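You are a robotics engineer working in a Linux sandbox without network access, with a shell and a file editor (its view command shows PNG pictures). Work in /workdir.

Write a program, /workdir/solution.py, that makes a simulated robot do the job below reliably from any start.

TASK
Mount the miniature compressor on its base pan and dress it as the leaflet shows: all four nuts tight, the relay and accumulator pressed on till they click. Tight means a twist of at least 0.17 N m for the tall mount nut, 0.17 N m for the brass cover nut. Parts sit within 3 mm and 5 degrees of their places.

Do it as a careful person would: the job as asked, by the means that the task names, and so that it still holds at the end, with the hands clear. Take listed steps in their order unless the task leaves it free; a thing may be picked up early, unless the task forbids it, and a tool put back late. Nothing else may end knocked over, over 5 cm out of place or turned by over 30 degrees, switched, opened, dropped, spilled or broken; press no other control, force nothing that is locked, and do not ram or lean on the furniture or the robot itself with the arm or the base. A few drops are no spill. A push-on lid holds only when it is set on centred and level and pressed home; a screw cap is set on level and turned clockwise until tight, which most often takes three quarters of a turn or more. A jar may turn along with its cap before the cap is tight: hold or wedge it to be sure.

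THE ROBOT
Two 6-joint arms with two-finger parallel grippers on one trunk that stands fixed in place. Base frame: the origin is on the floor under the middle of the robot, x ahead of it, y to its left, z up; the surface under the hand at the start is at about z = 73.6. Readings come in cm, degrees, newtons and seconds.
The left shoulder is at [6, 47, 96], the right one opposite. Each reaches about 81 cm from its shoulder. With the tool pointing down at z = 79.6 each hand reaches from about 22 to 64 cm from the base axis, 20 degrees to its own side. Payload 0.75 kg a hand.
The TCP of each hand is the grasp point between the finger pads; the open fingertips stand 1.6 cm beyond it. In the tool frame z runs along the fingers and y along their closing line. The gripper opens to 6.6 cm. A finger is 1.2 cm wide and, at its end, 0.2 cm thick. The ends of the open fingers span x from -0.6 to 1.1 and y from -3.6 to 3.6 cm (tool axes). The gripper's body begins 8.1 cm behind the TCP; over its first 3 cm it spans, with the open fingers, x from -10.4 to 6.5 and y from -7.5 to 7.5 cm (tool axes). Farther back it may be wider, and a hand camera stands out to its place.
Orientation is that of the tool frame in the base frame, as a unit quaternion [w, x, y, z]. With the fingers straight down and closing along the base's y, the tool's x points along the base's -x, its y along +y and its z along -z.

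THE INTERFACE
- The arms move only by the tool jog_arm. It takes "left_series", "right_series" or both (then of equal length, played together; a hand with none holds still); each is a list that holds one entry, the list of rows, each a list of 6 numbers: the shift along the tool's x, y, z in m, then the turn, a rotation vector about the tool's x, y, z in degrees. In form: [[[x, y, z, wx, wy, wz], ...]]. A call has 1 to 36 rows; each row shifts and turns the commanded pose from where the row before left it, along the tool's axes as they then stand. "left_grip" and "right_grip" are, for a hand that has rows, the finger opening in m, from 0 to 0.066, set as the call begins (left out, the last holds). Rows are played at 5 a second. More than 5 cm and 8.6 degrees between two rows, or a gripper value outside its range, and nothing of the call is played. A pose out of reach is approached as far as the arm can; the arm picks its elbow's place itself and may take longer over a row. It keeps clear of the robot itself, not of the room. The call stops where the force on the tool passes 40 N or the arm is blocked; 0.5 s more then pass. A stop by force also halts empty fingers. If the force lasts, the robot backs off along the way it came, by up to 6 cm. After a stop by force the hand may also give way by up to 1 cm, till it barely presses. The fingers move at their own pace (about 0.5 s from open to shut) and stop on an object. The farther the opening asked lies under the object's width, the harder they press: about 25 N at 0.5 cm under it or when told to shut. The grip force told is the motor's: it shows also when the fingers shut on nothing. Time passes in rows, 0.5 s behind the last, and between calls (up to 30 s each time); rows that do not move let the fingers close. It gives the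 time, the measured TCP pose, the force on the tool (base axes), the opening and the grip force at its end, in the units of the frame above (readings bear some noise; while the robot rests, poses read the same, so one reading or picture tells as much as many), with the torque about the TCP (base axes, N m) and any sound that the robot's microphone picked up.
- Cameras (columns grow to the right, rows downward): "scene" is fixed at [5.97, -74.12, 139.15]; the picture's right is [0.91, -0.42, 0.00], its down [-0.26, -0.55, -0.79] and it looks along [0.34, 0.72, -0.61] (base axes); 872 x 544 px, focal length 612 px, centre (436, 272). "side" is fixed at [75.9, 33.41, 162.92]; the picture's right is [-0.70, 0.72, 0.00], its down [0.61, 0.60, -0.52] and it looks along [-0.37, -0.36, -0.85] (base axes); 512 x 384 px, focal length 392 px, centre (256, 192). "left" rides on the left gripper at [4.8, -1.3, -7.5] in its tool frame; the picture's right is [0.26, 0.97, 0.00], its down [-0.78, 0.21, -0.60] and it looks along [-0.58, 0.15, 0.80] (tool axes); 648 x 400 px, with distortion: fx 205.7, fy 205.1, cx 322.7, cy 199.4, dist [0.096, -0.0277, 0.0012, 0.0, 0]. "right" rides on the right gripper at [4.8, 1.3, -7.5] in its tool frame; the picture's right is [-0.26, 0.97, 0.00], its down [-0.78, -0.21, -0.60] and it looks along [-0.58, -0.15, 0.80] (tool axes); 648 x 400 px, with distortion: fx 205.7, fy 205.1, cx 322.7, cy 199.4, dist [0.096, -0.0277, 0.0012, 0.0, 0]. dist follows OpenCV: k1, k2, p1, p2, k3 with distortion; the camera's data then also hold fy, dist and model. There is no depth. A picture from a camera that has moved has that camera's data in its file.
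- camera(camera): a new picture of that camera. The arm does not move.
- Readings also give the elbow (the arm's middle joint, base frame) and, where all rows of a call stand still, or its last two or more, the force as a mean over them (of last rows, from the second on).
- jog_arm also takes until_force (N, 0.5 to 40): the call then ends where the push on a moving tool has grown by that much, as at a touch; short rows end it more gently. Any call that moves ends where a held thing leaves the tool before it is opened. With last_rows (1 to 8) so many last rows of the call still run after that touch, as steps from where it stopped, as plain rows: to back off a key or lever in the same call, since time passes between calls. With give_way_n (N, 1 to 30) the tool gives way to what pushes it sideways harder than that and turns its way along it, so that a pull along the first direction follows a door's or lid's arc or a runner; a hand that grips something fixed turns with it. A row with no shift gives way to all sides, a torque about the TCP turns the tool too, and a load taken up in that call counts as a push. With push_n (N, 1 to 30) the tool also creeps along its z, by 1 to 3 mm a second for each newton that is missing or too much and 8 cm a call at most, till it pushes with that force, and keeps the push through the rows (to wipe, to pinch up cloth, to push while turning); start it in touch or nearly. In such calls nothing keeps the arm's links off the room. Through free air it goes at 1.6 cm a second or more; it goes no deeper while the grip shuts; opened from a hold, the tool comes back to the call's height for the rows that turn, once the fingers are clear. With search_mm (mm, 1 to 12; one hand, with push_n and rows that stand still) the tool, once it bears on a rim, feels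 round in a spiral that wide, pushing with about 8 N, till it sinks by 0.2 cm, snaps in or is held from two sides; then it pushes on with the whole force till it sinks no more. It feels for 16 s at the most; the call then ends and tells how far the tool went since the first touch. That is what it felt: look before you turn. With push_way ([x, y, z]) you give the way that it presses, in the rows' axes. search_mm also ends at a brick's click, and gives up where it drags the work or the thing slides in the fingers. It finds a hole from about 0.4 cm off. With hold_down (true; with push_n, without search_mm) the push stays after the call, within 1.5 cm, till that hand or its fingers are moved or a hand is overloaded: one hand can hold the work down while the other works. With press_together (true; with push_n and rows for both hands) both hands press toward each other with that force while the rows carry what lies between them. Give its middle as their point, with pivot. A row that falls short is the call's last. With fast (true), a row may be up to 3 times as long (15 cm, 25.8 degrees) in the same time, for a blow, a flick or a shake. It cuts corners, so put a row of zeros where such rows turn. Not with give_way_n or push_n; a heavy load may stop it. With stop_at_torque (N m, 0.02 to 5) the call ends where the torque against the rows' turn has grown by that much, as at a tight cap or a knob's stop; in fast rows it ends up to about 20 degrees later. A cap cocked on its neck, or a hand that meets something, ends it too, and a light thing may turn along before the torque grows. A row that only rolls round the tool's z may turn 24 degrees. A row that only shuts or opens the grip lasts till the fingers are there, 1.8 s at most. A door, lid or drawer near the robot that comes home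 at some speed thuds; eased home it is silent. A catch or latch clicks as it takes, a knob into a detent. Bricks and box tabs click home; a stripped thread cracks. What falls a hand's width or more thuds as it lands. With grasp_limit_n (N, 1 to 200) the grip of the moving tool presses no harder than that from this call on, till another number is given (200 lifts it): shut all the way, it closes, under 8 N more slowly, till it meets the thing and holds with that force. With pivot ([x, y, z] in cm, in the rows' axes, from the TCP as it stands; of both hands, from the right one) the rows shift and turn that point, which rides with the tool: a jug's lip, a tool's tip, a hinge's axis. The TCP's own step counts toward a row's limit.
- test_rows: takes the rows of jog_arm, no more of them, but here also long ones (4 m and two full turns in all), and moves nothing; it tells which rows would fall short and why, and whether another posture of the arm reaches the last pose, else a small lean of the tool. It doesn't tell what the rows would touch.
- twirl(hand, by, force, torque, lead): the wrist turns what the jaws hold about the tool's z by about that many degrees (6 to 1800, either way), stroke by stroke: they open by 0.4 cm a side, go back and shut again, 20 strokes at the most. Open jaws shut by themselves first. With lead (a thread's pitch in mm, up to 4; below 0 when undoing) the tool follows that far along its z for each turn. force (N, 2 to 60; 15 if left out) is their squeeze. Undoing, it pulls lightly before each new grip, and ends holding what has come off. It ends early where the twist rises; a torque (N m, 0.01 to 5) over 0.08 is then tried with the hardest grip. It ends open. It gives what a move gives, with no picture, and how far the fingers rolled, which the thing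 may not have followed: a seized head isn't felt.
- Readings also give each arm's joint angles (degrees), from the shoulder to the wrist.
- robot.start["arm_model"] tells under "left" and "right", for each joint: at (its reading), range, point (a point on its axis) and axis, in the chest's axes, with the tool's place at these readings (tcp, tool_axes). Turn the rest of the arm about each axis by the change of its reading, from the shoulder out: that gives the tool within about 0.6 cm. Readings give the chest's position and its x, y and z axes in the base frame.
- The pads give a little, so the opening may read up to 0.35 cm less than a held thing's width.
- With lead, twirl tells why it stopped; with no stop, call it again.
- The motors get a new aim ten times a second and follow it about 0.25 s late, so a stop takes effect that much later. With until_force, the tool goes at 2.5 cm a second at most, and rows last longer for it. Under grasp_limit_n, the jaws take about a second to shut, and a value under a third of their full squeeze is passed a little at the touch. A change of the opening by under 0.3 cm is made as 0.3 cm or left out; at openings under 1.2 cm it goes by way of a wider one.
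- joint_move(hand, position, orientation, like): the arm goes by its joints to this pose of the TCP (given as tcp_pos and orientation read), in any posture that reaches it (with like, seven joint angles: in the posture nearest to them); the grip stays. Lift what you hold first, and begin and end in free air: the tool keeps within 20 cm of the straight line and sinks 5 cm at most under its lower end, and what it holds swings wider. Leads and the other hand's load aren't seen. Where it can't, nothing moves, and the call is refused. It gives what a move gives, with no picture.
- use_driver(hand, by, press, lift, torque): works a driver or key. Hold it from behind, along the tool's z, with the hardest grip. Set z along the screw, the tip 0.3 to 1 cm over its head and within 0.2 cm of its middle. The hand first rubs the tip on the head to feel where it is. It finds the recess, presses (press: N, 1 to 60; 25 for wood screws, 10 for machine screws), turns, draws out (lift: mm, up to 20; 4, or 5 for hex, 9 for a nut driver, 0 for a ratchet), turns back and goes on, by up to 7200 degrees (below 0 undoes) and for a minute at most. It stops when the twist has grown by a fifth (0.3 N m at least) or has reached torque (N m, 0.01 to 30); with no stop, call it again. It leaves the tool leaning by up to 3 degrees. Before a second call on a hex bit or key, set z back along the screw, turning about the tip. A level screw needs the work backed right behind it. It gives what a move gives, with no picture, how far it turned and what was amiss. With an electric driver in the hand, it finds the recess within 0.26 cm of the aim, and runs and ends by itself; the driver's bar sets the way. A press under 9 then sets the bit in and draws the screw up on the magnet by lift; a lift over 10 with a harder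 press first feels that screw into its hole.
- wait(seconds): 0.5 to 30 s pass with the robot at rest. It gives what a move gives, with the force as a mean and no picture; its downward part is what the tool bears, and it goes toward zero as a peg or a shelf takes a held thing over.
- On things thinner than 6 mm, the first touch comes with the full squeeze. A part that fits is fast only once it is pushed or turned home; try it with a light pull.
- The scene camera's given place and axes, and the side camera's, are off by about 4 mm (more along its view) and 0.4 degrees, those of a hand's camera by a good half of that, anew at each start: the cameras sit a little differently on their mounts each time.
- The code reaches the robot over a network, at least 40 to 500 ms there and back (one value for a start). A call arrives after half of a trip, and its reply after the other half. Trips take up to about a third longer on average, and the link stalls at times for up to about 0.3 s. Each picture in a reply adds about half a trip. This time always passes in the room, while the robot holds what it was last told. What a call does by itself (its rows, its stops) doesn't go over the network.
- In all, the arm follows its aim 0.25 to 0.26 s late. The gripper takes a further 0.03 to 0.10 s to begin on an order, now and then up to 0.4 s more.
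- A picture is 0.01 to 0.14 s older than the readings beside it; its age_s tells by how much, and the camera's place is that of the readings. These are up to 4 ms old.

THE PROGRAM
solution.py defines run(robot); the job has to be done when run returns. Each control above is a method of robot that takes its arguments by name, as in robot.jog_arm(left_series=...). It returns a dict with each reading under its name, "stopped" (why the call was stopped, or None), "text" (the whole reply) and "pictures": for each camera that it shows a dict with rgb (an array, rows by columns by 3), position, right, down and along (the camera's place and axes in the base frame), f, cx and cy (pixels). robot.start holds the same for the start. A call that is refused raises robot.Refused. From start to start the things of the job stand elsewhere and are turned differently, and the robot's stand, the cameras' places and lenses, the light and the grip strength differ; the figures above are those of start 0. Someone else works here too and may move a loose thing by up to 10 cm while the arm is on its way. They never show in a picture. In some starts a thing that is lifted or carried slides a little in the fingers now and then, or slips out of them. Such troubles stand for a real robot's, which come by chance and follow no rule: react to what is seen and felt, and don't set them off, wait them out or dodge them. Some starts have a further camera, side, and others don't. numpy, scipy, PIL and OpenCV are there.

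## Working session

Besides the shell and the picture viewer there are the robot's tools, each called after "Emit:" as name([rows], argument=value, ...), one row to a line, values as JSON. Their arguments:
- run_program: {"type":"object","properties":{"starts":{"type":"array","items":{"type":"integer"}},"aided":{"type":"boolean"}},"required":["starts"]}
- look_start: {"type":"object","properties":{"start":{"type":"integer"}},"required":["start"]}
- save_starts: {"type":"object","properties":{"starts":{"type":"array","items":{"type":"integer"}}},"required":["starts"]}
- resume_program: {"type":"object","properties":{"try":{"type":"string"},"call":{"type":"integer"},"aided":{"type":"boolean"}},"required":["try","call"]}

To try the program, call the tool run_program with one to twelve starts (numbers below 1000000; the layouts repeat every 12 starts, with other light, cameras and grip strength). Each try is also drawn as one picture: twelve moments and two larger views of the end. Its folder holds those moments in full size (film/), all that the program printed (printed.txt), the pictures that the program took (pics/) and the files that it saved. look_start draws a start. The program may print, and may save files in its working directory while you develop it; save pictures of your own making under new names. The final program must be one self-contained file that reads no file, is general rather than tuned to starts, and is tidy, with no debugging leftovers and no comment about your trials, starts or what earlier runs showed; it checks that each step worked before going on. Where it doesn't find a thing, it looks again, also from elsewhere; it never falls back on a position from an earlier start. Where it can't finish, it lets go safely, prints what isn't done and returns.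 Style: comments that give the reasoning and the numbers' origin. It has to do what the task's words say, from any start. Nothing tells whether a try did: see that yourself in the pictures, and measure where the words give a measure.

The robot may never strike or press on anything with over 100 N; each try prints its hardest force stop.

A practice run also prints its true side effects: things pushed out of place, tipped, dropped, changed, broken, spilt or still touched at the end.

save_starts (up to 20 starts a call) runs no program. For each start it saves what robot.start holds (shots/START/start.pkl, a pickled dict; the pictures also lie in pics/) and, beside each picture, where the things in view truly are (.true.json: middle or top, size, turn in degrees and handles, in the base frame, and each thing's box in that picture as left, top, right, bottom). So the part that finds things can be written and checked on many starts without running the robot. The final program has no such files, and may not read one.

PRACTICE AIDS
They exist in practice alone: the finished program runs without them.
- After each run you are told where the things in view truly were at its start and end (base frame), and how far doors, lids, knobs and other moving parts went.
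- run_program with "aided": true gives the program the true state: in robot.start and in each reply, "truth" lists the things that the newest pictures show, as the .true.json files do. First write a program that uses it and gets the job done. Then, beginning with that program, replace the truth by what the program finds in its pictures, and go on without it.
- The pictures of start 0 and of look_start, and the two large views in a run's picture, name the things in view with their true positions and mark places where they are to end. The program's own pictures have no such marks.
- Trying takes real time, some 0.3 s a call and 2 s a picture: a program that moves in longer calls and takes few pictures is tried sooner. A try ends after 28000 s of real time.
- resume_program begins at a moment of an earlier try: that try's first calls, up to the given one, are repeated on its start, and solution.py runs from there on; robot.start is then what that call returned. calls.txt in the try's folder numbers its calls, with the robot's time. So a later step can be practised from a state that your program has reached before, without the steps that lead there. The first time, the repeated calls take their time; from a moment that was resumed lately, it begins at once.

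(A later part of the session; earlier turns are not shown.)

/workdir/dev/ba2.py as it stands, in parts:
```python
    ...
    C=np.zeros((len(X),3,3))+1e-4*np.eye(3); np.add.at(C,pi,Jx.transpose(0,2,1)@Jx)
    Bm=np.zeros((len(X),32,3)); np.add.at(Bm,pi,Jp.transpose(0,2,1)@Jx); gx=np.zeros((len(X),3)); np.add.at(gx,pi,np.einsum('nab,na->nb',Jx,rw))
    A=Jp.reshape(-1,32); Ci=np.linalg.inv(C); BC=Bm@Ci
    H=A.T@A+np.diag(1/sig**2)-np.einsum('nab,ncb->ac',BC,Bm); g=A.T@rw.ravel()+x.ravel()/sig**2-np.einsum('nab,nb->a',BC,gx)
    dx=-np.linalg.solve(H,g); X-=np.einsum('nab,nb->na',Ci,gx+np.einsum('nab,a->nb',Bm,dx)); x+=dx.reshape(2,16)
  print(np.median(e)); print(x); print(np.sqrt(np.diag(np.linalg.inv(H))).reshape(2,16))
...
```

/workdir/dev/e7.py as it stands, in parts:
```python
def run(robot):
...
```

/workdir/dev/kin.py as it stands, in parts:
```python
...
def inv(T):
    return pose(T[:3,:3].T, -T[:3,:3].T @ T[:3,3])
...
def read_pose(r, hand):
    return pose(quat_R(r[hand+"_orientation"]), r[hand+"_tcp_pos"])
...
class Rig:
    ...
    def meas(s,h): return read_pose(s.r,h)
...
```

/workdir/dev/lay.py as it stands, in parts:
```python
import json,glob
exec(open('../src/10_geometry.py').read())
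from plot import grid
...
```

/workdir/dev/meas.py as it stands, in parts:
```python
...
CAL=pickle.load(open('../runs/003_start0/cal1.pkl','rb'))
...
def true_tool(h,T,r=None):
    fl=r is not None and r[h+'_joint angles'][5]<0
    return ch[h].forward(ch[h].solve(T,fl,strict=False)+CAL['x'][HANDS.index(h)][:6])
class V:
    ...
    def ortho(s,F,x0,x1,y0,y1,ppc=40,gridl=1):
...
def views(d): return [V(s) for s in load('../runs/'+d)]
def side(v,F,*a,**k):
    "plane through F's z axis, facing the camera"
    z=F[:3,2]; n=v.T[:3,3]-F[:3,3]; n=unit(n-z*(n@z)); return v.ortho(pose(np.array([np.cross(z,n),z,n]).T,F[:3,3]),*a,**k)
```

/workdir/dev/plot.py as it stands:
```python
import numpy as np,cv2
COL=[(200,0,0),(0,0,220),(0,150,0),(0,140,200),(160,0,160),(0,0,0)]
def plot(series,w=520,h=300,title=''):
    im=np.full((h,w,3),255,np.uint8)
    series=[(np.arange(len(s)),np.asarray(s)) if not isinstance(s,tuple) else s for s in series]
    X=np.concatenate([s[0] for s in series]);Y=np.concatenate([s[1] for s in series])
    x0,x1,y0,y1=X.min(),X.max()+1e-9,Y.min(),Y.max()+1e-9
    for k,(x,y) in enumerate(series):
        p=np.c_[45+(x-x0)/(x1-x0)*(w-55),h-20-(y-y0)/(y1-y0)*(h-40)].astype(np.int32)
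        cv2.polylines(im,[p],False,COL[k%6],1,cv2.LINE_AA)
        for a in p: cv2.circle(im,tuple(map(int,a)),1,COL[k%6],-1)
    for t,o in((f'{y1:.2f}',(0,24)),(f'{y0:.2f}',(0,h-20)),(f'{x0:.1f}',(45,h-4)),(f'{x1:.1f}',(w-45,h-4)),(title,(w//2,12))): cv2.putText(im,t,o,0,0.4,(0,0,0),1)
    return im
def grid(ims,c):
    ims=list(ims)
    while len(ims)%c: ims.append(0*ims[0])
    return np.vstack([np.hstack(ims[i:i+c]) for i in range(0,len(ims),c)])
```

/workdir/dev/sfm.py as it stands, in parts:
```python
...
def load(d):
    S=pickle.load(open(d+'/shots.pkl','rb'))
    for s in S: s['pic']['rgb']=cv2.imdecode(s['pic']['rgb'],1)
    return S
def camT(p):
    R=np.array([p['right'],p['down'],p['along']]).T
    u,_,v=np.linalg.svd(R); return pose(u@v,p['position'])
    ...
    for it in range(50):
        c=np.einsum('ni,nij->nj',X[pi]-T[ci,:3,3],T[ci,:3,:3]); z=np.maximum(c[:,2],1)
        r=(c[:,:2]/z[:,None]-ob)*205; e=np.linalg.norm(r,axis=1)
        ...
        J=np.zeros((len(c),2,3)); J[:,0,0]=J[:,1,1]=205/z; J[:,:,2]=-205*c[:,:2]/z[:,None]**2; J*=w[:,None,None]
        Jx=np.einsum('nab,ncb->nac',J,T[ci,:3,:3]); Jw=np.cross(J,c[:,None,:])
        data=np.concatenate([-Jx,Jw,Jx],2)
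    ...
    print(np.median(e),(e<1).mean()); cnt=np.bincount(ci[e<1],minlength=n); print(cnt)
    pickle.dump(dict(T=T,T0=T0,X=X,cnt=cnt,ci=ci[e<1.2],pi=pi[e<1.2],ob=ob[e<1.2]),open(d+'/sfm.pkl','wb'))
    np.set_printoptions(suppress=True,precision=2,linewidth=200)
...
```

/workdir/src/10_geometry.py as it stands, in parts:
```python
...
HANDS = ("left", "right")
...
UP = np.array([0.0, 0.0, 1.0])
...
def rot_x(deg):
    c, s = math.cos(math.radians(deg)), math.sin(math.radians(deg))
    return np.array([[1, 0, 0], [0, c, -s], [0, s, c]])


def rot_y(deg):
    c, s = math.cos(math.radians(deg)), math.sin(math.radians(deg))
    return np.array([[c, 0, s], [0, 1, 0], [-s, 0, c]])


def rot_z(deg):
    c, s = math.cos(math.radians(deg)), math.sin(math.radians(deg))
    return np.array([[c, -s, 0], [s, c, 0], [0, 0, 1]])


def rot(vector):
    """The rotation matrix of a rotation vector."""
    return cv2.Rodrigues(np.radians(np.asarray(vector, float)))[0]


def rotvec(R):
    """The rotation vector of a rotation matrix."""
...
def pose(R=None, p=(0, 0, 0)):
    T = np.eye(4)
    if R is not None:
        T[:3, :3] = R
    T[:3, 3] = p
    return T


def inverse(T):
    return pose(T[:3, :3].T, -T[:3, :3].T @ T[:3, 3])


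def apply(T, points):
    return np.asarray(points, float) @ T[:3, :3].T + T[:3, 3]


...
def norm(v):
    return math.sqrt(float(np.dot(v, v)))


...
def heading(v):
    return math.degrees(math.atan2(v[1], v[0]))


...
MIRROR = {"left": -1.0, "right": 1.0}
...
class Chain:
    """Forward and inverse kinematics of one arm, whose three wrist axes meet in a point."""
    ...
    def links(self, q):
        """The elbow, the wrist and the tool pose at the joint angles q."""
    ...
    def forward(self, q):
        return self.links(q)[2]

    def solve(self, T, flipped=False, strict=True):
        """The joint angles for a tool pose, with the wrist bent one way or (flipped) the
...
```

View /workdir/v/a.png

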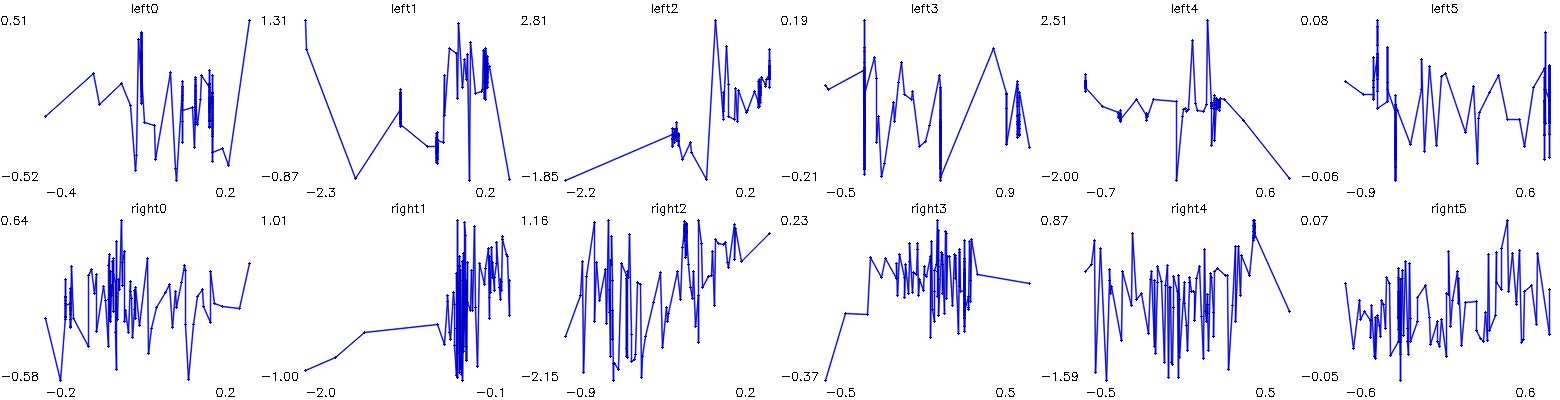

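```bash
cd /workdir/dev && cat > ba3.py <<'E'
import sys,pickle
exec(open('../src/10_geometry.py').read())
from sfm import load,camT
from kin import read_pose
np.set_printoptions(suppress=True,precision=2,linewidth=220)
d=sys.argv[1]; S=load(d)[4:94]; B=pickle.load(open(d+'/sfm.pkl','rb'))
ch={h:Chain(h,[6,-47*MIRROR[h],96]) for h in HANDS}
M={h:np.median([inverse(read_pose(s['r'],h))@camT(s['pic']) for s in S if s['cam']==h],axis=0) for h in HANDS}
for h in HANDS:
    u,_,v=np.linalg.svd(M[h][:3,:3]); M[h][:3,:3]=u@v
Q=[ch[s['cam']].solve(camT(s['pic'])@inverse(M[s['cam']]),strict=False) for s in S]
hi=np.array([HANDS.index(s['cam']) for s in S])
def grav(h,q):
    e,w,T=ch[h].links(q); sg=MIRROR[h]; R1=rot_z(sg*q[0]); R3=R1@rot_y(q[1]+q[2]); R4=R3@rot_z(sg*q[3])
    c=w+8*T[:3,2]; g=-UP
    return np.array([0,np.cross(w-ch[h].shoulder,g)@R1[:,1]/50,np.cross(c-e,g)@R1[:,1]/30,sg*np.cross(c-w,g)@R3[:,2]/8,np.cross(c-w,g)@R4[:,1]/8,sg*np.cross(T[:3,0],g)@T[:3,2]])
G=[grav(s['cam'],q) for s,q in zip(S,Q)]
N=29
def cam(i,y):
    h=S[i]['cam']; sh=ch[h].shoulder
    return pose(rot([*y[15:17],0]),sh+y[12:15])@pose(None,-sh)@ch[h].forward(Q[i]+y[:6]+y[17:23]*G[i]+y[23:29]*(Q[i]-[40,20,70,0,90,0])/100)@M[h]@pose(rot(y[6:9]),y[9:12])
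ci,pi,ob=B['ci'],B['pi'],B['ob']
ok=np.bincount(pi)[pi]>=3; ci,pi,ob=ci[ok],pi[ok],ob[ok]
W=N+4
for bs,br,fl,sl,intr in ((0,0,0,0,1),(1,0,0,0,1),(1,1,0,0,1),(0,0,1,0,1),(1,1,1,0,1),(1,1,1,1,1)):
  X=B['X'].copy(); x=np.zeros((2,W)); sig=np.tile(np.r_[[3]*6,[0.25]*3,[0.3]*3,[0.4*bs]*3,[0.3*br]*2,[0.7*fl]*6,[0.5*sl]*6,np.array([1,1,2,5])*intr],2)+1e-6
  for it in range(12):
    T=np.array([cam(i,x[hi[i]]) for i in range(90)])
    if it%4==0:
      D=np.zeros((90,6,2*W))
      for i in range(90):
        for k in range(N):
            y=x[hi[i]].copy(); y[k]+=1e-3; T2=cam(i,y); D[i,:,W*hi[i]+k]=np.r_[T2[:3,3]-T[i,:3,3],np.radians(rotvec(T[i,:3,:3].T@T2[:3,:3]))]/1e-3
    c=np.einsum('ni,nij->nj',X[pi]-T[ci,:3,3],T[ci,:3,:3]); z=np.maximum(c[:,2],1)
    I=x[hi[ci],N:]; r2=(ob**2).sum(1,keepdims=True)
    r=(c[:,:2]/z[:,None]-ob)*205+I[:,:2]+I[:,2:3]*ob+I[:,3:]*ob*r2; e=np.linalg.norm(r,axis=1)
    sc=max(0.4,20*0.5**it); w=1/np.sqrt(1+(e/sc)**2)/0.3
    J=np.zeros((len(c),2,3)); J[:,0,0]=J[:,1,1]=205/z; J[:,:,2]=-205*c[:,:2]/z[:,None]**2
    Jx=np.einsum('nab,ncb->nac',J,T[ci,:3,:3]); Jw=np.cross(J,c[:,None,:])
    Jp=np.concatenate([-Jx,Jw],2)@D[ci]
    n=np.arange(len(c)); o=W*hi[ci]+N; Jp[n,0,o]=1; Jp[n,1,o+1]=1; Jp[n,:,o+2]=ob; Jp[n,:,o+3]=ob*r2
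    Jp*=w[:,None,None]; Jx*=w[:,None,None]; rw=r*w[:,None]
    C=np.zeros((len(X),3,3))+1e-4*np.eye(3); np.add.at(C,pi,Jx.transpose(0,2,1)@Jx)
    Bm=np.zeros((len(X),2*W,3)); np.add.at(Bm,pi,Jp.transpose(0,2,1)@Jx); gx=np.zeros((len(X),3)); np.add.at(gx,pi,np.einsum('nab,na->nb',Jx,rw))
    A=Jp.reshape(-1,2*W); Ci=np.linalg.inv(C); BC=Bm@Ci
    H=A.T@A+np.diag(1/sig**2)-np.tensordot(BC,Bm,([0,2],[0,2])); g=A.T@rw.ravel()+x.ravel()/sig**2-np.einsum('nab,nb->a',BC,gx)
    dx=-np.linalg.solve(H,g); X-=np.einsum('nab,nb->na',Ci,gx+np.einsum('nab,a->nb',Bm,dx)); x+=dx.reshape(2,W)
  print(bs,br,fl,sl,'cost',np.log1p((e/.4)**2).sum().round(),len(e),np.median(e).round(3))
  for y in list(x)+[np.sqrt(np.diag(np.linalg.inv(H)))[:W]]: print('  ',y[:6],y[6:9],y[9:12],y[12:17],y[18:23],y[23:29] if sl else '',y[29:])
E
python3 ba3.py ../runs/003_start0; python3 ba3.py ../runs/003_start12
```

```text
0 0 0 0 cost 5252.0 8092 0.279
   [-0.63 -0.01  0.03  0.67  2.85  1.  ] [ 0.01 -0.16 -0.11] [-0.21 -0.08  0.22] [ 0. -0.  0.  0. -0.] [-0. -0.  0. -0.  0.]  [-0.24  0.18  0.4  -0.15]
   [ 1.09  0.1  -0.13 -2.15  1.11 -2.88] [-0.03 -0.14 -0.12] [-0.11 -0.06  0.19] [-0.  0. -0. -0.  0.] [-0.  0.  0.  0.  0.]  [0.02 0.35 0.32 0.06]
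   [0.01 0.01 0.02 0.   0.01 0.25] [0.01 0.15 0.2 ] [0.02 0.01 0.01] [0. 0. 0. 0. 0.] [0. 0. 0. 0. 0.]  [0.04 0.05 0.06 0.03]
1 0 0 0 cost 5203.0 8092 0.275
   [-0.64  0.01  0.09  0.68  2.83  0.99] [ 0.01 -0.16 -0.12] [-0.2  -0.09  0.22] [ 0.03 -0.06  0.07  0.   -0.  ] [ 0.  0.  0. -0.  0.]  [-0.19  0.2   0.45 -0.16]
   [ 1.03  0.07 -0.14 -2.15  1.14 -2.89] [-0.03 -0.14 -0.12] [-0.13 -0.05  0.19] [-0.03  0.06 -0.07 -0.    0.  ] [-0.  0.  0.  0.  0.]  [-0.05  0.31  0.22  0.05]
   [0.34 0.01 0.02 0.   0.01 0.25] [0.01 0.15 0.2 ] [0.02 0.01 0.01] [0.39 0.28 0.28 0.   0.  ] [0. 0. 0. 0. 0.]  [0.04 0.05 0.06 0.03]
1 1 0 0 cost 5103.0 8092 0.271
   [-0.6   0.04  0.11  0.7   2.8   1.  ] [ 0.02 -0.16 -0.11] [-0.19 -0.1   0.28] [ 0.04 -0.06  0.12  0.11 -0.04] [-0.  0.  0. -0.  0.]  [-0.12  0.1   0.14 -0.15]
   [ 0.99 -0.28 -0.09 -2.17  1.16 -2.89] [-0.04 -0.14 -0.12] [-0.13 -0.08  0.24] [-0.04  0.06 -0.12 -0.11  0.31] [ 0.  0.  0. -0.  0.]  [-0.05  0.19  0.06 -0.08]
   [0.3  0.02 0.02 0.   0.01 0.25] [0.01 0.15 0.2 ] [0.02 0.01 0.01] [0.38 0.28 0.32 0.18 0.2 ] [0. 0. 0. 0. 0.]  [0.04 0.05 0.06 0.03]
0 0 1 0 cost 5079.0 8092 0.277
   [-0.66  0.2  -0.25  0.68  2.83  1.02] [ 0.07 -0.15 -0.11] [-0.18 -0.12  0.28] [ 0. -0. -0. -0. -0.] [-0.11  0.27  0.13 -0.08  0.06]  [-0.09 -0.16  0.18 -0.17]
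   [ 1.11  0.29 -0.34 -2.14  1.07 -2.88] [ 0.07 -0.14 -0.12] [-0.13 -0.15  0.38] [-0.  0.  0.  0.  0.] [-0.12  0.15  0.22  0.1   0.  ]  [-0.05 -0.11 -0.22  0.03]
   [0.01 0.03 0.04 0.   0.01 0.25] [0.01 0.15 0.2 ] [0.02 0.01 0.02] [0. 0. 0. 0. 0.] [0.02 0.03 0.01 0.02 0.01]  [0.04 0.05 0.06 0.03]
1 1 1 0 cost 4955.0 8092 0.267
   [-0.5   0.43 -0.34  0.7   2.8   1.03] [ 0.1  -0.14 -0.1 ] [-0.18 -0.12  0.32] [ 0.08 -0.03  0.14  0.02 -0.32] [-0.15  0.37  0.2  -0.08  0.08]  [-0.04 -0.26  0.07 -0.1 ]
   [ 0.93 -0.23 -0.16 -2.17  1.12 -2.88] [-0.   -0.14 -0.12] [-0.13 -0.1   0.27] [-0.08  0.03 -0.14 -0.03  0.12] [-0.    0.1   0.08  0.03  0.01]  [-0.1   0.11  0.09 -0.04]
   [0.32 0.04 0.05 0.   0.01 0.25] [0.01 0.15 0.2 ] [0.02 0.01 0.02] [0.39 0.28 0.32 0.18 0.21] [0.02 0.03 0.02 0.02 0.01]  [0.04 0.05 0.06 0.03]
1 1 1 1 cost 4914.0 8092 0.265
   [-0.67  0.47 -0.17  0.7   2.76  1.03] [ 0.12 -0.14 -0.1 ] [-0.17 -0.11  0.32] [-0.03 -0.04  0.09 -0.02 -0.15] [-0.23  0.3  -0.14 -0.09  0.08] [-0.04 -0.09 -0.2  -0.55 -0.12 -0.02] [-0.01 -0.27  0.12 -0.08]
   [ 1.1   0.06 -0.4  -2.18  1.11 -2.9 ] [-0.01 -0.14 -0.12] [-0.13 -0.09  0.26] [ 0.03  0.04 -0.09 -0.03  0.33] [-0.16  0.22  0.32  0.04  0.01] [-0.16  0.15  0.06  0.37  0.09  0.01] [-0.08  0.13  0.17 -0.  ]
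   [0.33 0.09 0.07 0.   0.02 0.25] [0.01 0.15 0.2 ] [0.02 0.01 0.02] [0.39 0.28 0.32 0.18 0.21] [0.1  0.06 0.07 0.05 0.02] [0.03 0.08 0.06 0.11 0.06 0.01] [0.04 0.06 0.07 0.03]
0 0 0 0 cost 3596.0 5658 0.261
   [-0.57 -0.04  0.01  0.73  2.83  1.16] [0.06 0.07 0.04] [0.1  0.09 0.43] [ 0. -0.  0. -0. -0.] [-0.  0.  0. -0.  0.]  [-0.02  0.23  0.35  0.02]
   [ 1.05  0.02  0.01 -2.17  1.05 -2.61] [-0.17  0.03  0.01] [-0.08  0.16  0.22] [-0.  0. -0. -0.  0.] [-0. -0.  0.  0.  0.]  [0.15 0.5  0.84 0.27]
   [0.01 0.01 0.02 0.   0.01 0.25] [0.01 0.15 0.2 ] [0.02 0.01 0.02] [0. 0. 0. 0. 0.] [0. 0. 0. 0. 0.]  [0.05 0.06 0.08 0.03]
1 0 0 0 cost 3546.0 5658 0.255
   [-0.58  0.02  0.08  0.74  2.79  1.16] [0.05 0.07 0.03] [0.12 0.08 0.44] [ 0.03 -0.07  0.13  0.   -0.  ] [ 0.  0.  0. -0.  0.]  [0.05 0.29 0.39 0.03]
   [ 0.99 -0.03 -0.01 -2.17  1.11 -2.61] [-0.16  0.04  0.01] [-0.1   0.18  0.22] [-0.03  0.07 -0.13 -0.    0.  ] [-0. -0.  0.  0.  0.]  [0.06 0.45 0.7  0.26]
   [0.34 0.02 0.02 0.   0.01 0.25] [0.01 0.15 0.2 ] [0.02 0.01 0.02] [0.39 0.28 0.28 0.   0.  ] [0. 0. 0. 0. 0.]  [0.06 0.06 0.08 0.03]
1 1 0 0 cost 3513.0 5658 0.255
   [-0.94  0.03  0.09  0.75  2.78  1.15] [0.05 0.07 0.03] [0.12 0.06 0.46] [-0.27 -0.09  0.12  0.08 -0.18] [ 0.  0.  0. -0.  0.]  [0.06 0.22 0.32 0.01]
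   [ 1.33 -0.3   0.03 -2.19  1.12 -2.61] [-0.15  0.04  0.01] [-0.1   0.16  0.29] [ 0.27  0.09 -0.12 -0.11  0.11] [-0. -0. -0. -0.  0.]  [0.04 0.28 0.38 0.11]
   [0.32 0.02 0.02 0.   0.01 0.25] [0.01 0.15 0.2 ] [0.02 0.01 0.02] [0.39 0.28 0.32 0.18 0.21] [0. 0. 0. 0. 0.]  [0.06 0.06 0.08 0.03]
0 0 1 0 cost 3486.0 5658 0.259
   [-0.63  0.17 -0.22  0.74  2.8   1.17] [0.1  0.08 0.04] [0.13 0.06 0.45] [ 0. -0.  0. -0. -0.] [-0.1   0.25  0.08 -0.09  0.1 ]  [ 0.09 -0.11  0.22 -0.  ]
   [ 1.08  0.33 -0.11 -2.16  1.03 -2.6 ] [-0.09  0.04  0.01] [-0.1   0.09  0.38] [-0.  0. -0. -0.  0.] [-0.16 -0.03  0.15  0.12  0.02]  [0.06 0.07 0.32 0.19]
   [0.01 0.04 0.05 0.   0.02 0.25] [0.01 0.15 0.2 ] [0.02 0.01 0.02] [0. 0. 0. 0. 0.] [0.02 0.04 0.02 0.02 0.02]  [0.05 0.07 0.09 0.03]
1 1 1 0 cost 3440.0 5658 0.257
   [-1.04  0.33 -0.3   0.76  2.75  1.17] [0.12 0.08 0.04] [0.13 0.02 0.51] [-0.38 -0.04  0.12  0.02 -0.33] [-0.13  0.33  0.15 -0.06  0.09]  [ 0.08 -0.21  0.15 -0.  ]
   [ 1.47 -0.13 -0.04 -2.18  1.13 -2.61] [-0.13  0.04  0.01] [-0.11  0.15  0.32] [ 0.38  0.04 -0.12 -0.12  0.06] [-0.09 -0.03  0.02  0.01  0.01]  [0.03 0.17 0.23 0.08]
   [0.33 0.06 0.05 0.   0.02 0.25] [0.01 0.15 0.2 ] [0.02 0.02 0.03] [0.39 0.28 0.32 0.18 0.21] [0.02 0.04 0.02 0.02 0.02]  [0.06 0.07 0.09 0.04]
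1 1 1 1 cost 3391.0 5658 0.253
   [-0.79  0.74 -0.25  0.76  2.67  1.17] [0.13 0.08 0.04] [0.12 0.06 0.49] [-0.16 -0.1   0.09 -0.01 -0.28] [-0.75  0.55 -0.27 -0.43  0.1 ] [-0.02  0.26 -0.46 -0.62 -0.49 -0.01] [ 0.04 -0.18  0.21  0.02]
   [ 1.22  0.07  0.08 -2.18  1.09 -2.62] [-0.15  0.04  0.01] [-0.1   0.16  0.3 ] [ 0.16  0.1  -0.09 -0.08  0.16] [-0.29 -0.08  0.06  0.01  0.05] [-0.1  -0.01 -0.19  0.12 -0.01  0.04] [0.03 0.21 0.28 0.05]
   [0.34 0.12 0.09 0.   0.02 0.25] [0.02 0.15 0.2 ] [0.02 0.02 0.03] [0.39 0.28 0.32 0.18 0.21] [0.12 0.07 0.09 0.06 0.02] [0.04 0.1  0.07 0.13 0.07 0.02] [0.06 0.07 0.1  0.04]
```

```bash
cd /workdir/dev && cat > tips.py <<'E'
from meas import *
ims=[]
for h in HANDS:
  for sg in (-1,1):
    for s in (0,12,1,2,3,4,5,6,7,8,9,10):
        st=pickle.load(open(f'../shots/{s}/start.pkl','rb'))
        v=V(dict(pic=st['pictures'][h],cam='x',r=st)); v.T=CAL['M'][h]
        F=pose(np.array([[0,1,0],[1,0,0],[0,0,-1]]).T,[0,sg*st[h+'_gripper_width']/2,1.6])
        ims.append(v.ortho(F,-1,1,-1,1,60))
cv2.imwrite('../v/a.png',grid(ims,12))
E
python3 tips.py
```

```text
(no output)
```

View /workdir/v/a.png

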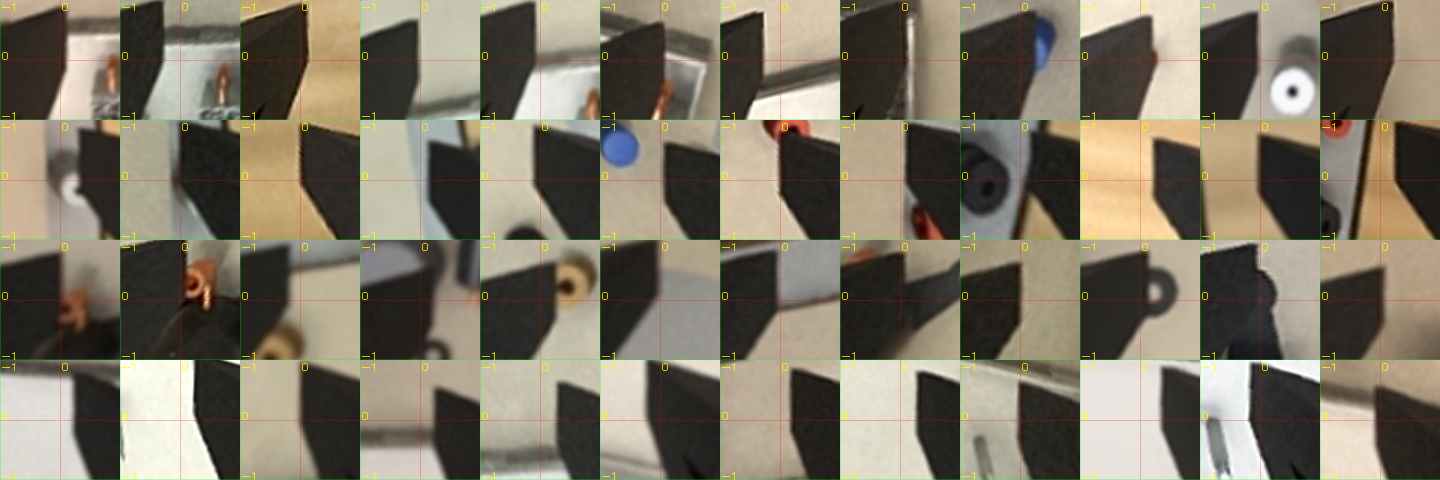

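```bash
cd /workdir/dev && cat > tips2.py <<'E'
from meas import *
import meas
ims=[]
for s in (0,12):
  C=pickle.load(open(f'../runs/003_start{s}/cal1.pkl','rb')) if s==0 else None
  if s==12:
    import subprocess; subprocess.run('python3 ba2.py ../runs/003_start12 >/dev/null',shell=True); C=pickle.load(open(f'../runs/003_start{s}/cal1.pkl','rb'))
  meas.CAL=C; print(C['x'])
  vs=views(f'003_start{s}')
  for h in HANDS:
    for sg in (-1,1):
        o=[]
        for v in vs:
          if v.h==h:
            F=v.tool@pose(np.array([[0,1,0],[1,0,0],[0,0,-1]]).T,[0,sg*3.3,1.6]); o.append(v.ortho(F,-1,1,-1,1,150,0.5))
        ims.append(np.median(o,0).astype(np.uint8))
cv2.imwrite('../v/a.png',grid(ims,4))
E
python3 tips2.py
```

```text
[[-0.627 -0.013  0.031  0.672  2.852  1.005  0.014 -0.16  -0.112 -0.211 -0.079  0.215 -0.232  0.182  0.403 -0.142]
 [ 1.089  0.1   -0.135 -2.146  1.11  -2.884 -0.034 -0.139 -0.12  -0.111 -0.059  0.191  0.022  0.354  0.324  0.059]]
[[-0.567 -0.04   0.01   0.73   2.834  1.158  0.061  0.073  0.036  0.102  0.087  0.429 -0.013  0.233  0.351  0.021]
 [ 1.054  0.02   0.012 -2.171  1.054 -2.607 -0.169  0.032  0.007 -0.076  0.158  0.226  0.156  0.495  0.836  0.274]]
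```

View /workdir/v/a.png

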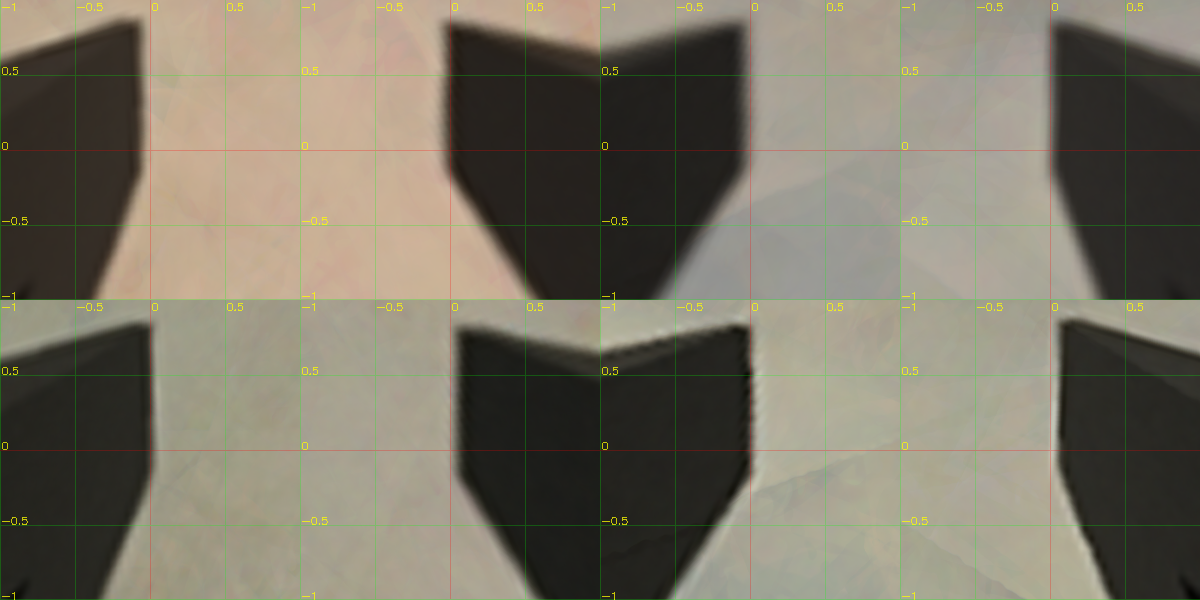

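```bash
cd /workdir/dev && python3 - <<'E'
from meas import *
for s in range(20):
    st=pickle.load(open(f'../shots/{s}/start.pkl','rb'))
    o=[]
    for h in HANDS:
        p=st['pictures'][h]; M=inverse(read_pose(st,h))@camT(p)
        o+=[st[h+'_joint angles'],st[h+'_tcp_pos'],M[:3,3].round(2),round(p['f'],1)]
    print(s,*o)
print({k:v for k,v in p.items() if k!='rgb'})
E
```

```text
0 [60.0, 11.9, 0.0, 70.7, 0.1, 98.4, 59.8] [26.69, 11.11, 108.0] [ 4.76 -1.19 -7.56] 205.7 [60.3, 13.5, 0.0, 69.1, 0.0, 98.2, 60.0] [26.96, -10.3, 107.65] [ 4.73  1.28 -7.53] 205.7
1 [-51.0, 3.0, 0.0, 100.3, -0.2, 78.4, -50.9] [28.68, 75.11, 98.77] [ 4.74 -1.15 -7.54] 205.7 [55.0, 30.3, 0.0, 59.7, 0.1, 91.1, 54.7] [34.6, -6.12, 98.96] [ 4.67  1.25 -7.53] 205.7
2 [60.9, 19.7, 0.0, 58.4, 0.0, 102.9, 60.6] [27.74, 7.93, 108.4] [ 4.73 -1.16 -7.56] 205.7 [50.0, 5.5, 0.0, 83.5, 0.2, 91.9, 49.7] [30.63, -17.46, 105.82] [ 4.65  1.3  -7.55] 205.7
3 [53.7, 25.3, 0.0, 59.8, 0.1, 95.9, 53.4] [34.22, 8.48, 103.2] [ 4.75 -1.19 -7.53] 205.7 [51.4, 13.5, 0.0, 83.8, 0.0, 83.6, 51.1] [32.35, -14.0, 99.98] [ 4.73  1.27 -7.53] 205.7
4 [55.4, 32.8, 0.0, 51.8, 0.1, 96.4, 55.1] [34.81, 5.24, 100.84] [ 4.74 -1.2  -7.53] 205.7 [26.9, 9.5, 0.0, 82.4, 0.1, 89.1, 26.8] [42.07, -28.64, 103.64] [ 4.73  1.3  -7.53] 205.7
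5 [51.5, 14.1, 0.0, 77.2, 0.0, 89.8, 51.3] [32.61, 13.62, 102.99] [ 4.74 -1.19 -7.54] 205.7 [50.8, 9.8, 0.0, 76.6, -0.1, 94.5, 50.5] [31.69, -15.54, 106.44] [ 4.68  1.27 -7.53] 205.7
6 [52.3, 18.7, 0.0, 78.0, -0.1, 84.3, 52.1] [33.33, 11.59, 99.0] [ 4.72 -1.16 -7.55] 205.7 [51.1, 11.2, 0.0, 77.1, -0.1, 92.6, 50.8] [31.96, -14.87, 105.15] [ 4.68  1.31 -7.54] 205.7
7 [44.6, 22.6, 0.0, 75.1, 0.0, 83.3, 44.4] [39.05, 14.41, 97.4] [ 4.78 -1.16 -7.57] 205.7 [51.5, 13.8, 0.0, 77.1, 0.1, 89.9, 51.3] [32.55, -13.62, 103.25] [ 4.71  1.27 -7.51] 205.7
8 [31.4, 4.4, 0.0, 82.8, 0.0, 93.9, 31.3] [38.31, 27.32, 107.0] [ 4.78 -1.18 -7.53] 205.7 [54.1, 26.5, 0.0, 66.5, 0.1, 88.0, 53.8] [34.31, -7.8, 98.67] [ 4.73  1.29 -7.53] 205.7
9 [25.2, -0.3, 0.0, 101.7, 0.0, 79.4, 25.1] [37.62, 32.14, 100.15] [ 4.76 -1.17 -7.54] 205.7 [53.7, 24.0, 0.0, 72.4, -0.1, 84.6, 53.4] [33.96, -9.06, 97.68] [ 4.72  1.28 -7.5 ] 205.7
10 [50.3, 7.5, 0.0, 75.7, 0.0, 97.7, 50.1] [31.16, 16.77, 108.54] [ 4.78 -1.16 -7.55] 205.7 [51.4, 13.0, 0.0, 83.7, -0.1, 84.0, 51.2] [32.32, -14.15, 100.42] [ 4.74  1.31 -7.51] 205.7
11 [-48.9, 1.8, 0.0, 89.1, 0.0, 90.7, -48.8] [29.89, 74.37, 105.35] [ 4.74 -1.16 -7.6 ] 205.7 [45.0, 23.9, 0.0, 74.8, -0.1, 82.3, 44.7] [39.23, -13.89, 96.51] [ 4.72  1.28 -7.52] 205.7
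12 [60.0, 11.7, 0.0, 73.2, 0.1, 96.1, 59.8] [26.69, 11.07, 106.85] [ 4.74 -1.18 -7.55] 205.7 [51.4, 13.1, 0.0, 81.8, 0.0, 85.9, 51.0] [32.32, -14.05, 101.3] [ 4.68  1.29 -7.53] 205.7
13 [40.3, 5.9, 0.0, 81.1, 0.1, 93.9, 40.1] [35.49, 21.97, 106.83] [ 4.77 -1.16 -7.54] 205.7 [60.5, 14.3, 0.0, 70.9, 0.0, 95.7, 60.2] [27.06, -9.77, 106.13] [ 4.67  1.25 -7.49] 205.7
14 [50.7, 9.8, 0.0, 74.2, 0.0, 97.0, 50.4] [31.66, 15.71, 107.73] [ 4.77 -1.18 -7.56] 205.7 [60.1, 11.4, 0.0, 73.0, 0.1, 96.5, 59.9] [26.56, -11.15, 107.18] [ 4.7   1.27 -7.53] 205.7
15 [60.7, 18.9, 0.0, 59.0, 0.1, 103.0, 60.5] [27.66, 8.27, 108.75] [ 4.74 -1.18 -7.58] 205.7 [30.5, 12.0, 0.0, 82.7, 0.0, 86.2, 30.3] [41.88, -25.87, 101.64] [ 4.7   1.27 -7.54] 205.7
16 [53.3, 22.4, 0.0, 70.1, 0.1, 88.4, 52.9] [33.85, 9.66, 100.15] [ 4.75 -1.19 -7.54] 205.7 [49.8, 3.4, 0.0, 80.8, 0.0, 96.7, 49.6] [30.03, -18.52, 108.7] [ 4.7   1.27 -7.52] 205.7
17 [59.7, 8.6, 0.0, 73.4, 0.0, 99.1, 59.5] [26.03, 12.72, 108.99] [ 4.73 -1.17 -7.55] 205.7 [59.9, 8.7, 0.0, 75.3, 0.0, 96.9, 59.6] [26.1, -12.45, 107.9] [ 4.74  1.28 -7.53] 205.7
18 [52.5, 19.2, 0.0, 66.6, 0.0, 95.2, 52.2] [33.46, 11.26, 104.59] [ 4.73 -1.17 -7.56] 205.7 [41.3, 10.0, 0.0, 87.4, 0.0, 83.6, 41.1] [36.43, -20.31, 100.68] [ 4.74  1.3  -7.53] 205.7
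19 [61.0, 19.6, 0.0, 61.3, 0.0, 100.1, 60.7] [27.82, 7.73, 107.03] [ 4.74 -1.18 -7.56] 205.7 [33.8, 11.3, 0.0, 86.8, 0.1, 82.6, 33.4] [40.24, -24.1, 100.06] [ 4.72  1.27 -7.54] 205.7
{'position': array([ 35.59, -22.81, 107.64]), 'right': array([ 0.253,  0.968, -0.007]), 'down': array([ 0.781, -0.2  ,  0.592]), 'along': array([ 0.571, -0.155, -0.806]), 'f': 205.7, 'cx': 322.7, 'cy': 199.4, 'fy': 205.1, 'dist': array([ 0.096, -0.028,  0.001,  0.   ,  0.   ]), 'model': 'radial', 'age_s': 0.102}
```

```bash
cd /workdir/dev && cat carve.py && python3 - <<'E'
from meas import *
vs=views('007_start0')
ims=[]
for i,v in enumerate(vs[:68]):
    if v.h!='left': continue
    T=true_tool('right',read_pose(v.r,'right'))
    c=apply(inverse(T),v.T[:3,3]); print(i,c.round(1),round(heading(c)))
E
```

```text
from meas import *
W=views('007_start0')
W=[v for v in W[:70] if v.r['right_gripper_width']>6.5]
st=0.2; ax=[np.arange(-14,9,st),np.arange(-9,9,st),np.arange(-22,3,st)]
P=np.stack(np.meshgrid(*ax,indexing='ij'),-1).reshape(-1,3); cnt=np.zeros(len(P),int)
for v in W:
    if v.h=='right': continue
    T=true_tool('right',read_pose(v.r,'right')); a=np.where(cnt<3)[0]
    m=cv2.erode((v.rgb.max(2)>92).astype(np.uint8),np.ones((1,1) if v.h=='left' else (7,7)))
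    uv=np.round(v.proj(apply(T,P[a]))).astype(int); ok=(uv>=0).all(1)&(uv<m.shape[::-1]).all(1)
    cnt[a[ok]]+=m[uv[ok,1],uv[ok,0]]
O=(cnt<2).reshape([len(a) for a in ax]); np.save('occ.npy',O)
def show(M,a,b,t=''):
    im=cv2.cvtColor(cv2.resize((255-np.clip(M.T,0,230)).astype(np.uint8),None,fx=4,fy=4,interpolation=0),8)
    for x in range(int(a[0]),int(a[-1])+1,2): u=int((x-a[0])/st*4+2); im[::2,u]=(0,0,255); cv2.putText(im,str(x),(u+1,10),0,0.35,(200,0,0))
    for x in range(int(b[0])//2*2+2,int(b[-1])+1,2): u=int((x-b[0])/st*4+2); im[u,::2]=(0,0,255); cv2.putText(im,str(x),(1,u-1),0,0.35,(200,0,0))
    cv2.putText(im,t,(30,30),0,0.5,(0,100,0)); return im
top=np.hstack([show(O.sum(1)*3+60*O.any(1),ax[0],ax[2]),show(O.sum(0)*3+60*O.any(0),ax[1],ax[2])])
sl=grid([show(O[:,:,int((z+22)/st)]*150,ax[0],ax[1],str(z)) for z in (-1,-3,-5,-7,-9.5,-14)],3)
cv2.imwrite('../v/a.png',np.vstack([np.pad(top,((0,0),(0,sl.shape[1]-top.shape[1]),(0,0))),sl]))
1 [ 19.1 -31.2 -12. ] -59
4 [ 28.2 -23.3 -11.9] -40
7 [ 34.5 -12.3 -11.9] -20
10 [ 36.6   0.1 -11.9] 0
13 [ 34.3  12.7 -12. ] 20
16 [ 27.9  23.7 -11.9] 40
19 [ 18.1  31.8 -12. ] 60
22 [  6.2  36.1 -12. ] 80
25 [ -6.6  36.  -11.9] 100
28 [-18.7  31.5 -12. ] 121
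31 [-28.3  23.3 -11.9] 141
34 [-34.5  12.3 -11.9] 160
37 [-36.6  -0.2 -12. ] -180
40 [-34.3 -12.8 -12. ] -159
43 [-27.9 -23.7 -12. ] -140
46 [-18.  -31.9 -11.9] -119
49 [ -6.1 -36.1 -12. ] -100
51 [ -4.5 -31.3  -0.4] -98
52 [-14.9 -27.9  -0.3] -118
53 [-23.7 -21.   -0.5] -138
54 [-29.4 -11.8  -0.5] -158
55 [-31.6  -0.8  -0.5] -179
56 [-30.    9.9  -0.5] 162
57 [-24.7  19.7  -0.5] 141
58 [-16.7  26.8  -0.4] 122
59 [-6.4 30.9 -0.4] 102
60 [ 4.5 31.3 -0.4] 82
61 [14.9 27.8 -0.4] 62
62 [23.5 21.  -0.3] 42
63 [29.3 11.8 -0.4] 22
64 [31.6  0.9 -0.4] 2
65 [30.  -9.8 -0.4] -18
66 [ 24.8 -19.5  -0.3] -38
67 [ 16.5 -27.   -0.4] -59
```

```bash
cd /workdir/dev && python3 - <<'E'
from meas import *
vs=views('007_start0')
ims=[]
for i in (60,61,62,63,64,66,51,53):
    v=vs[i]; T=true_tool('right',read_pose(v.r,'right'))@pose(rot_x(180))
    v.rgb=(255*(v.rgb/255.)**0.6).astype(np.uint8)
    ims.append(side(v,T,-8,8,-3,10,24))
cv2.imwrite('../v/a.png',grid(ims,4))
E
```

```text
(no output)
```

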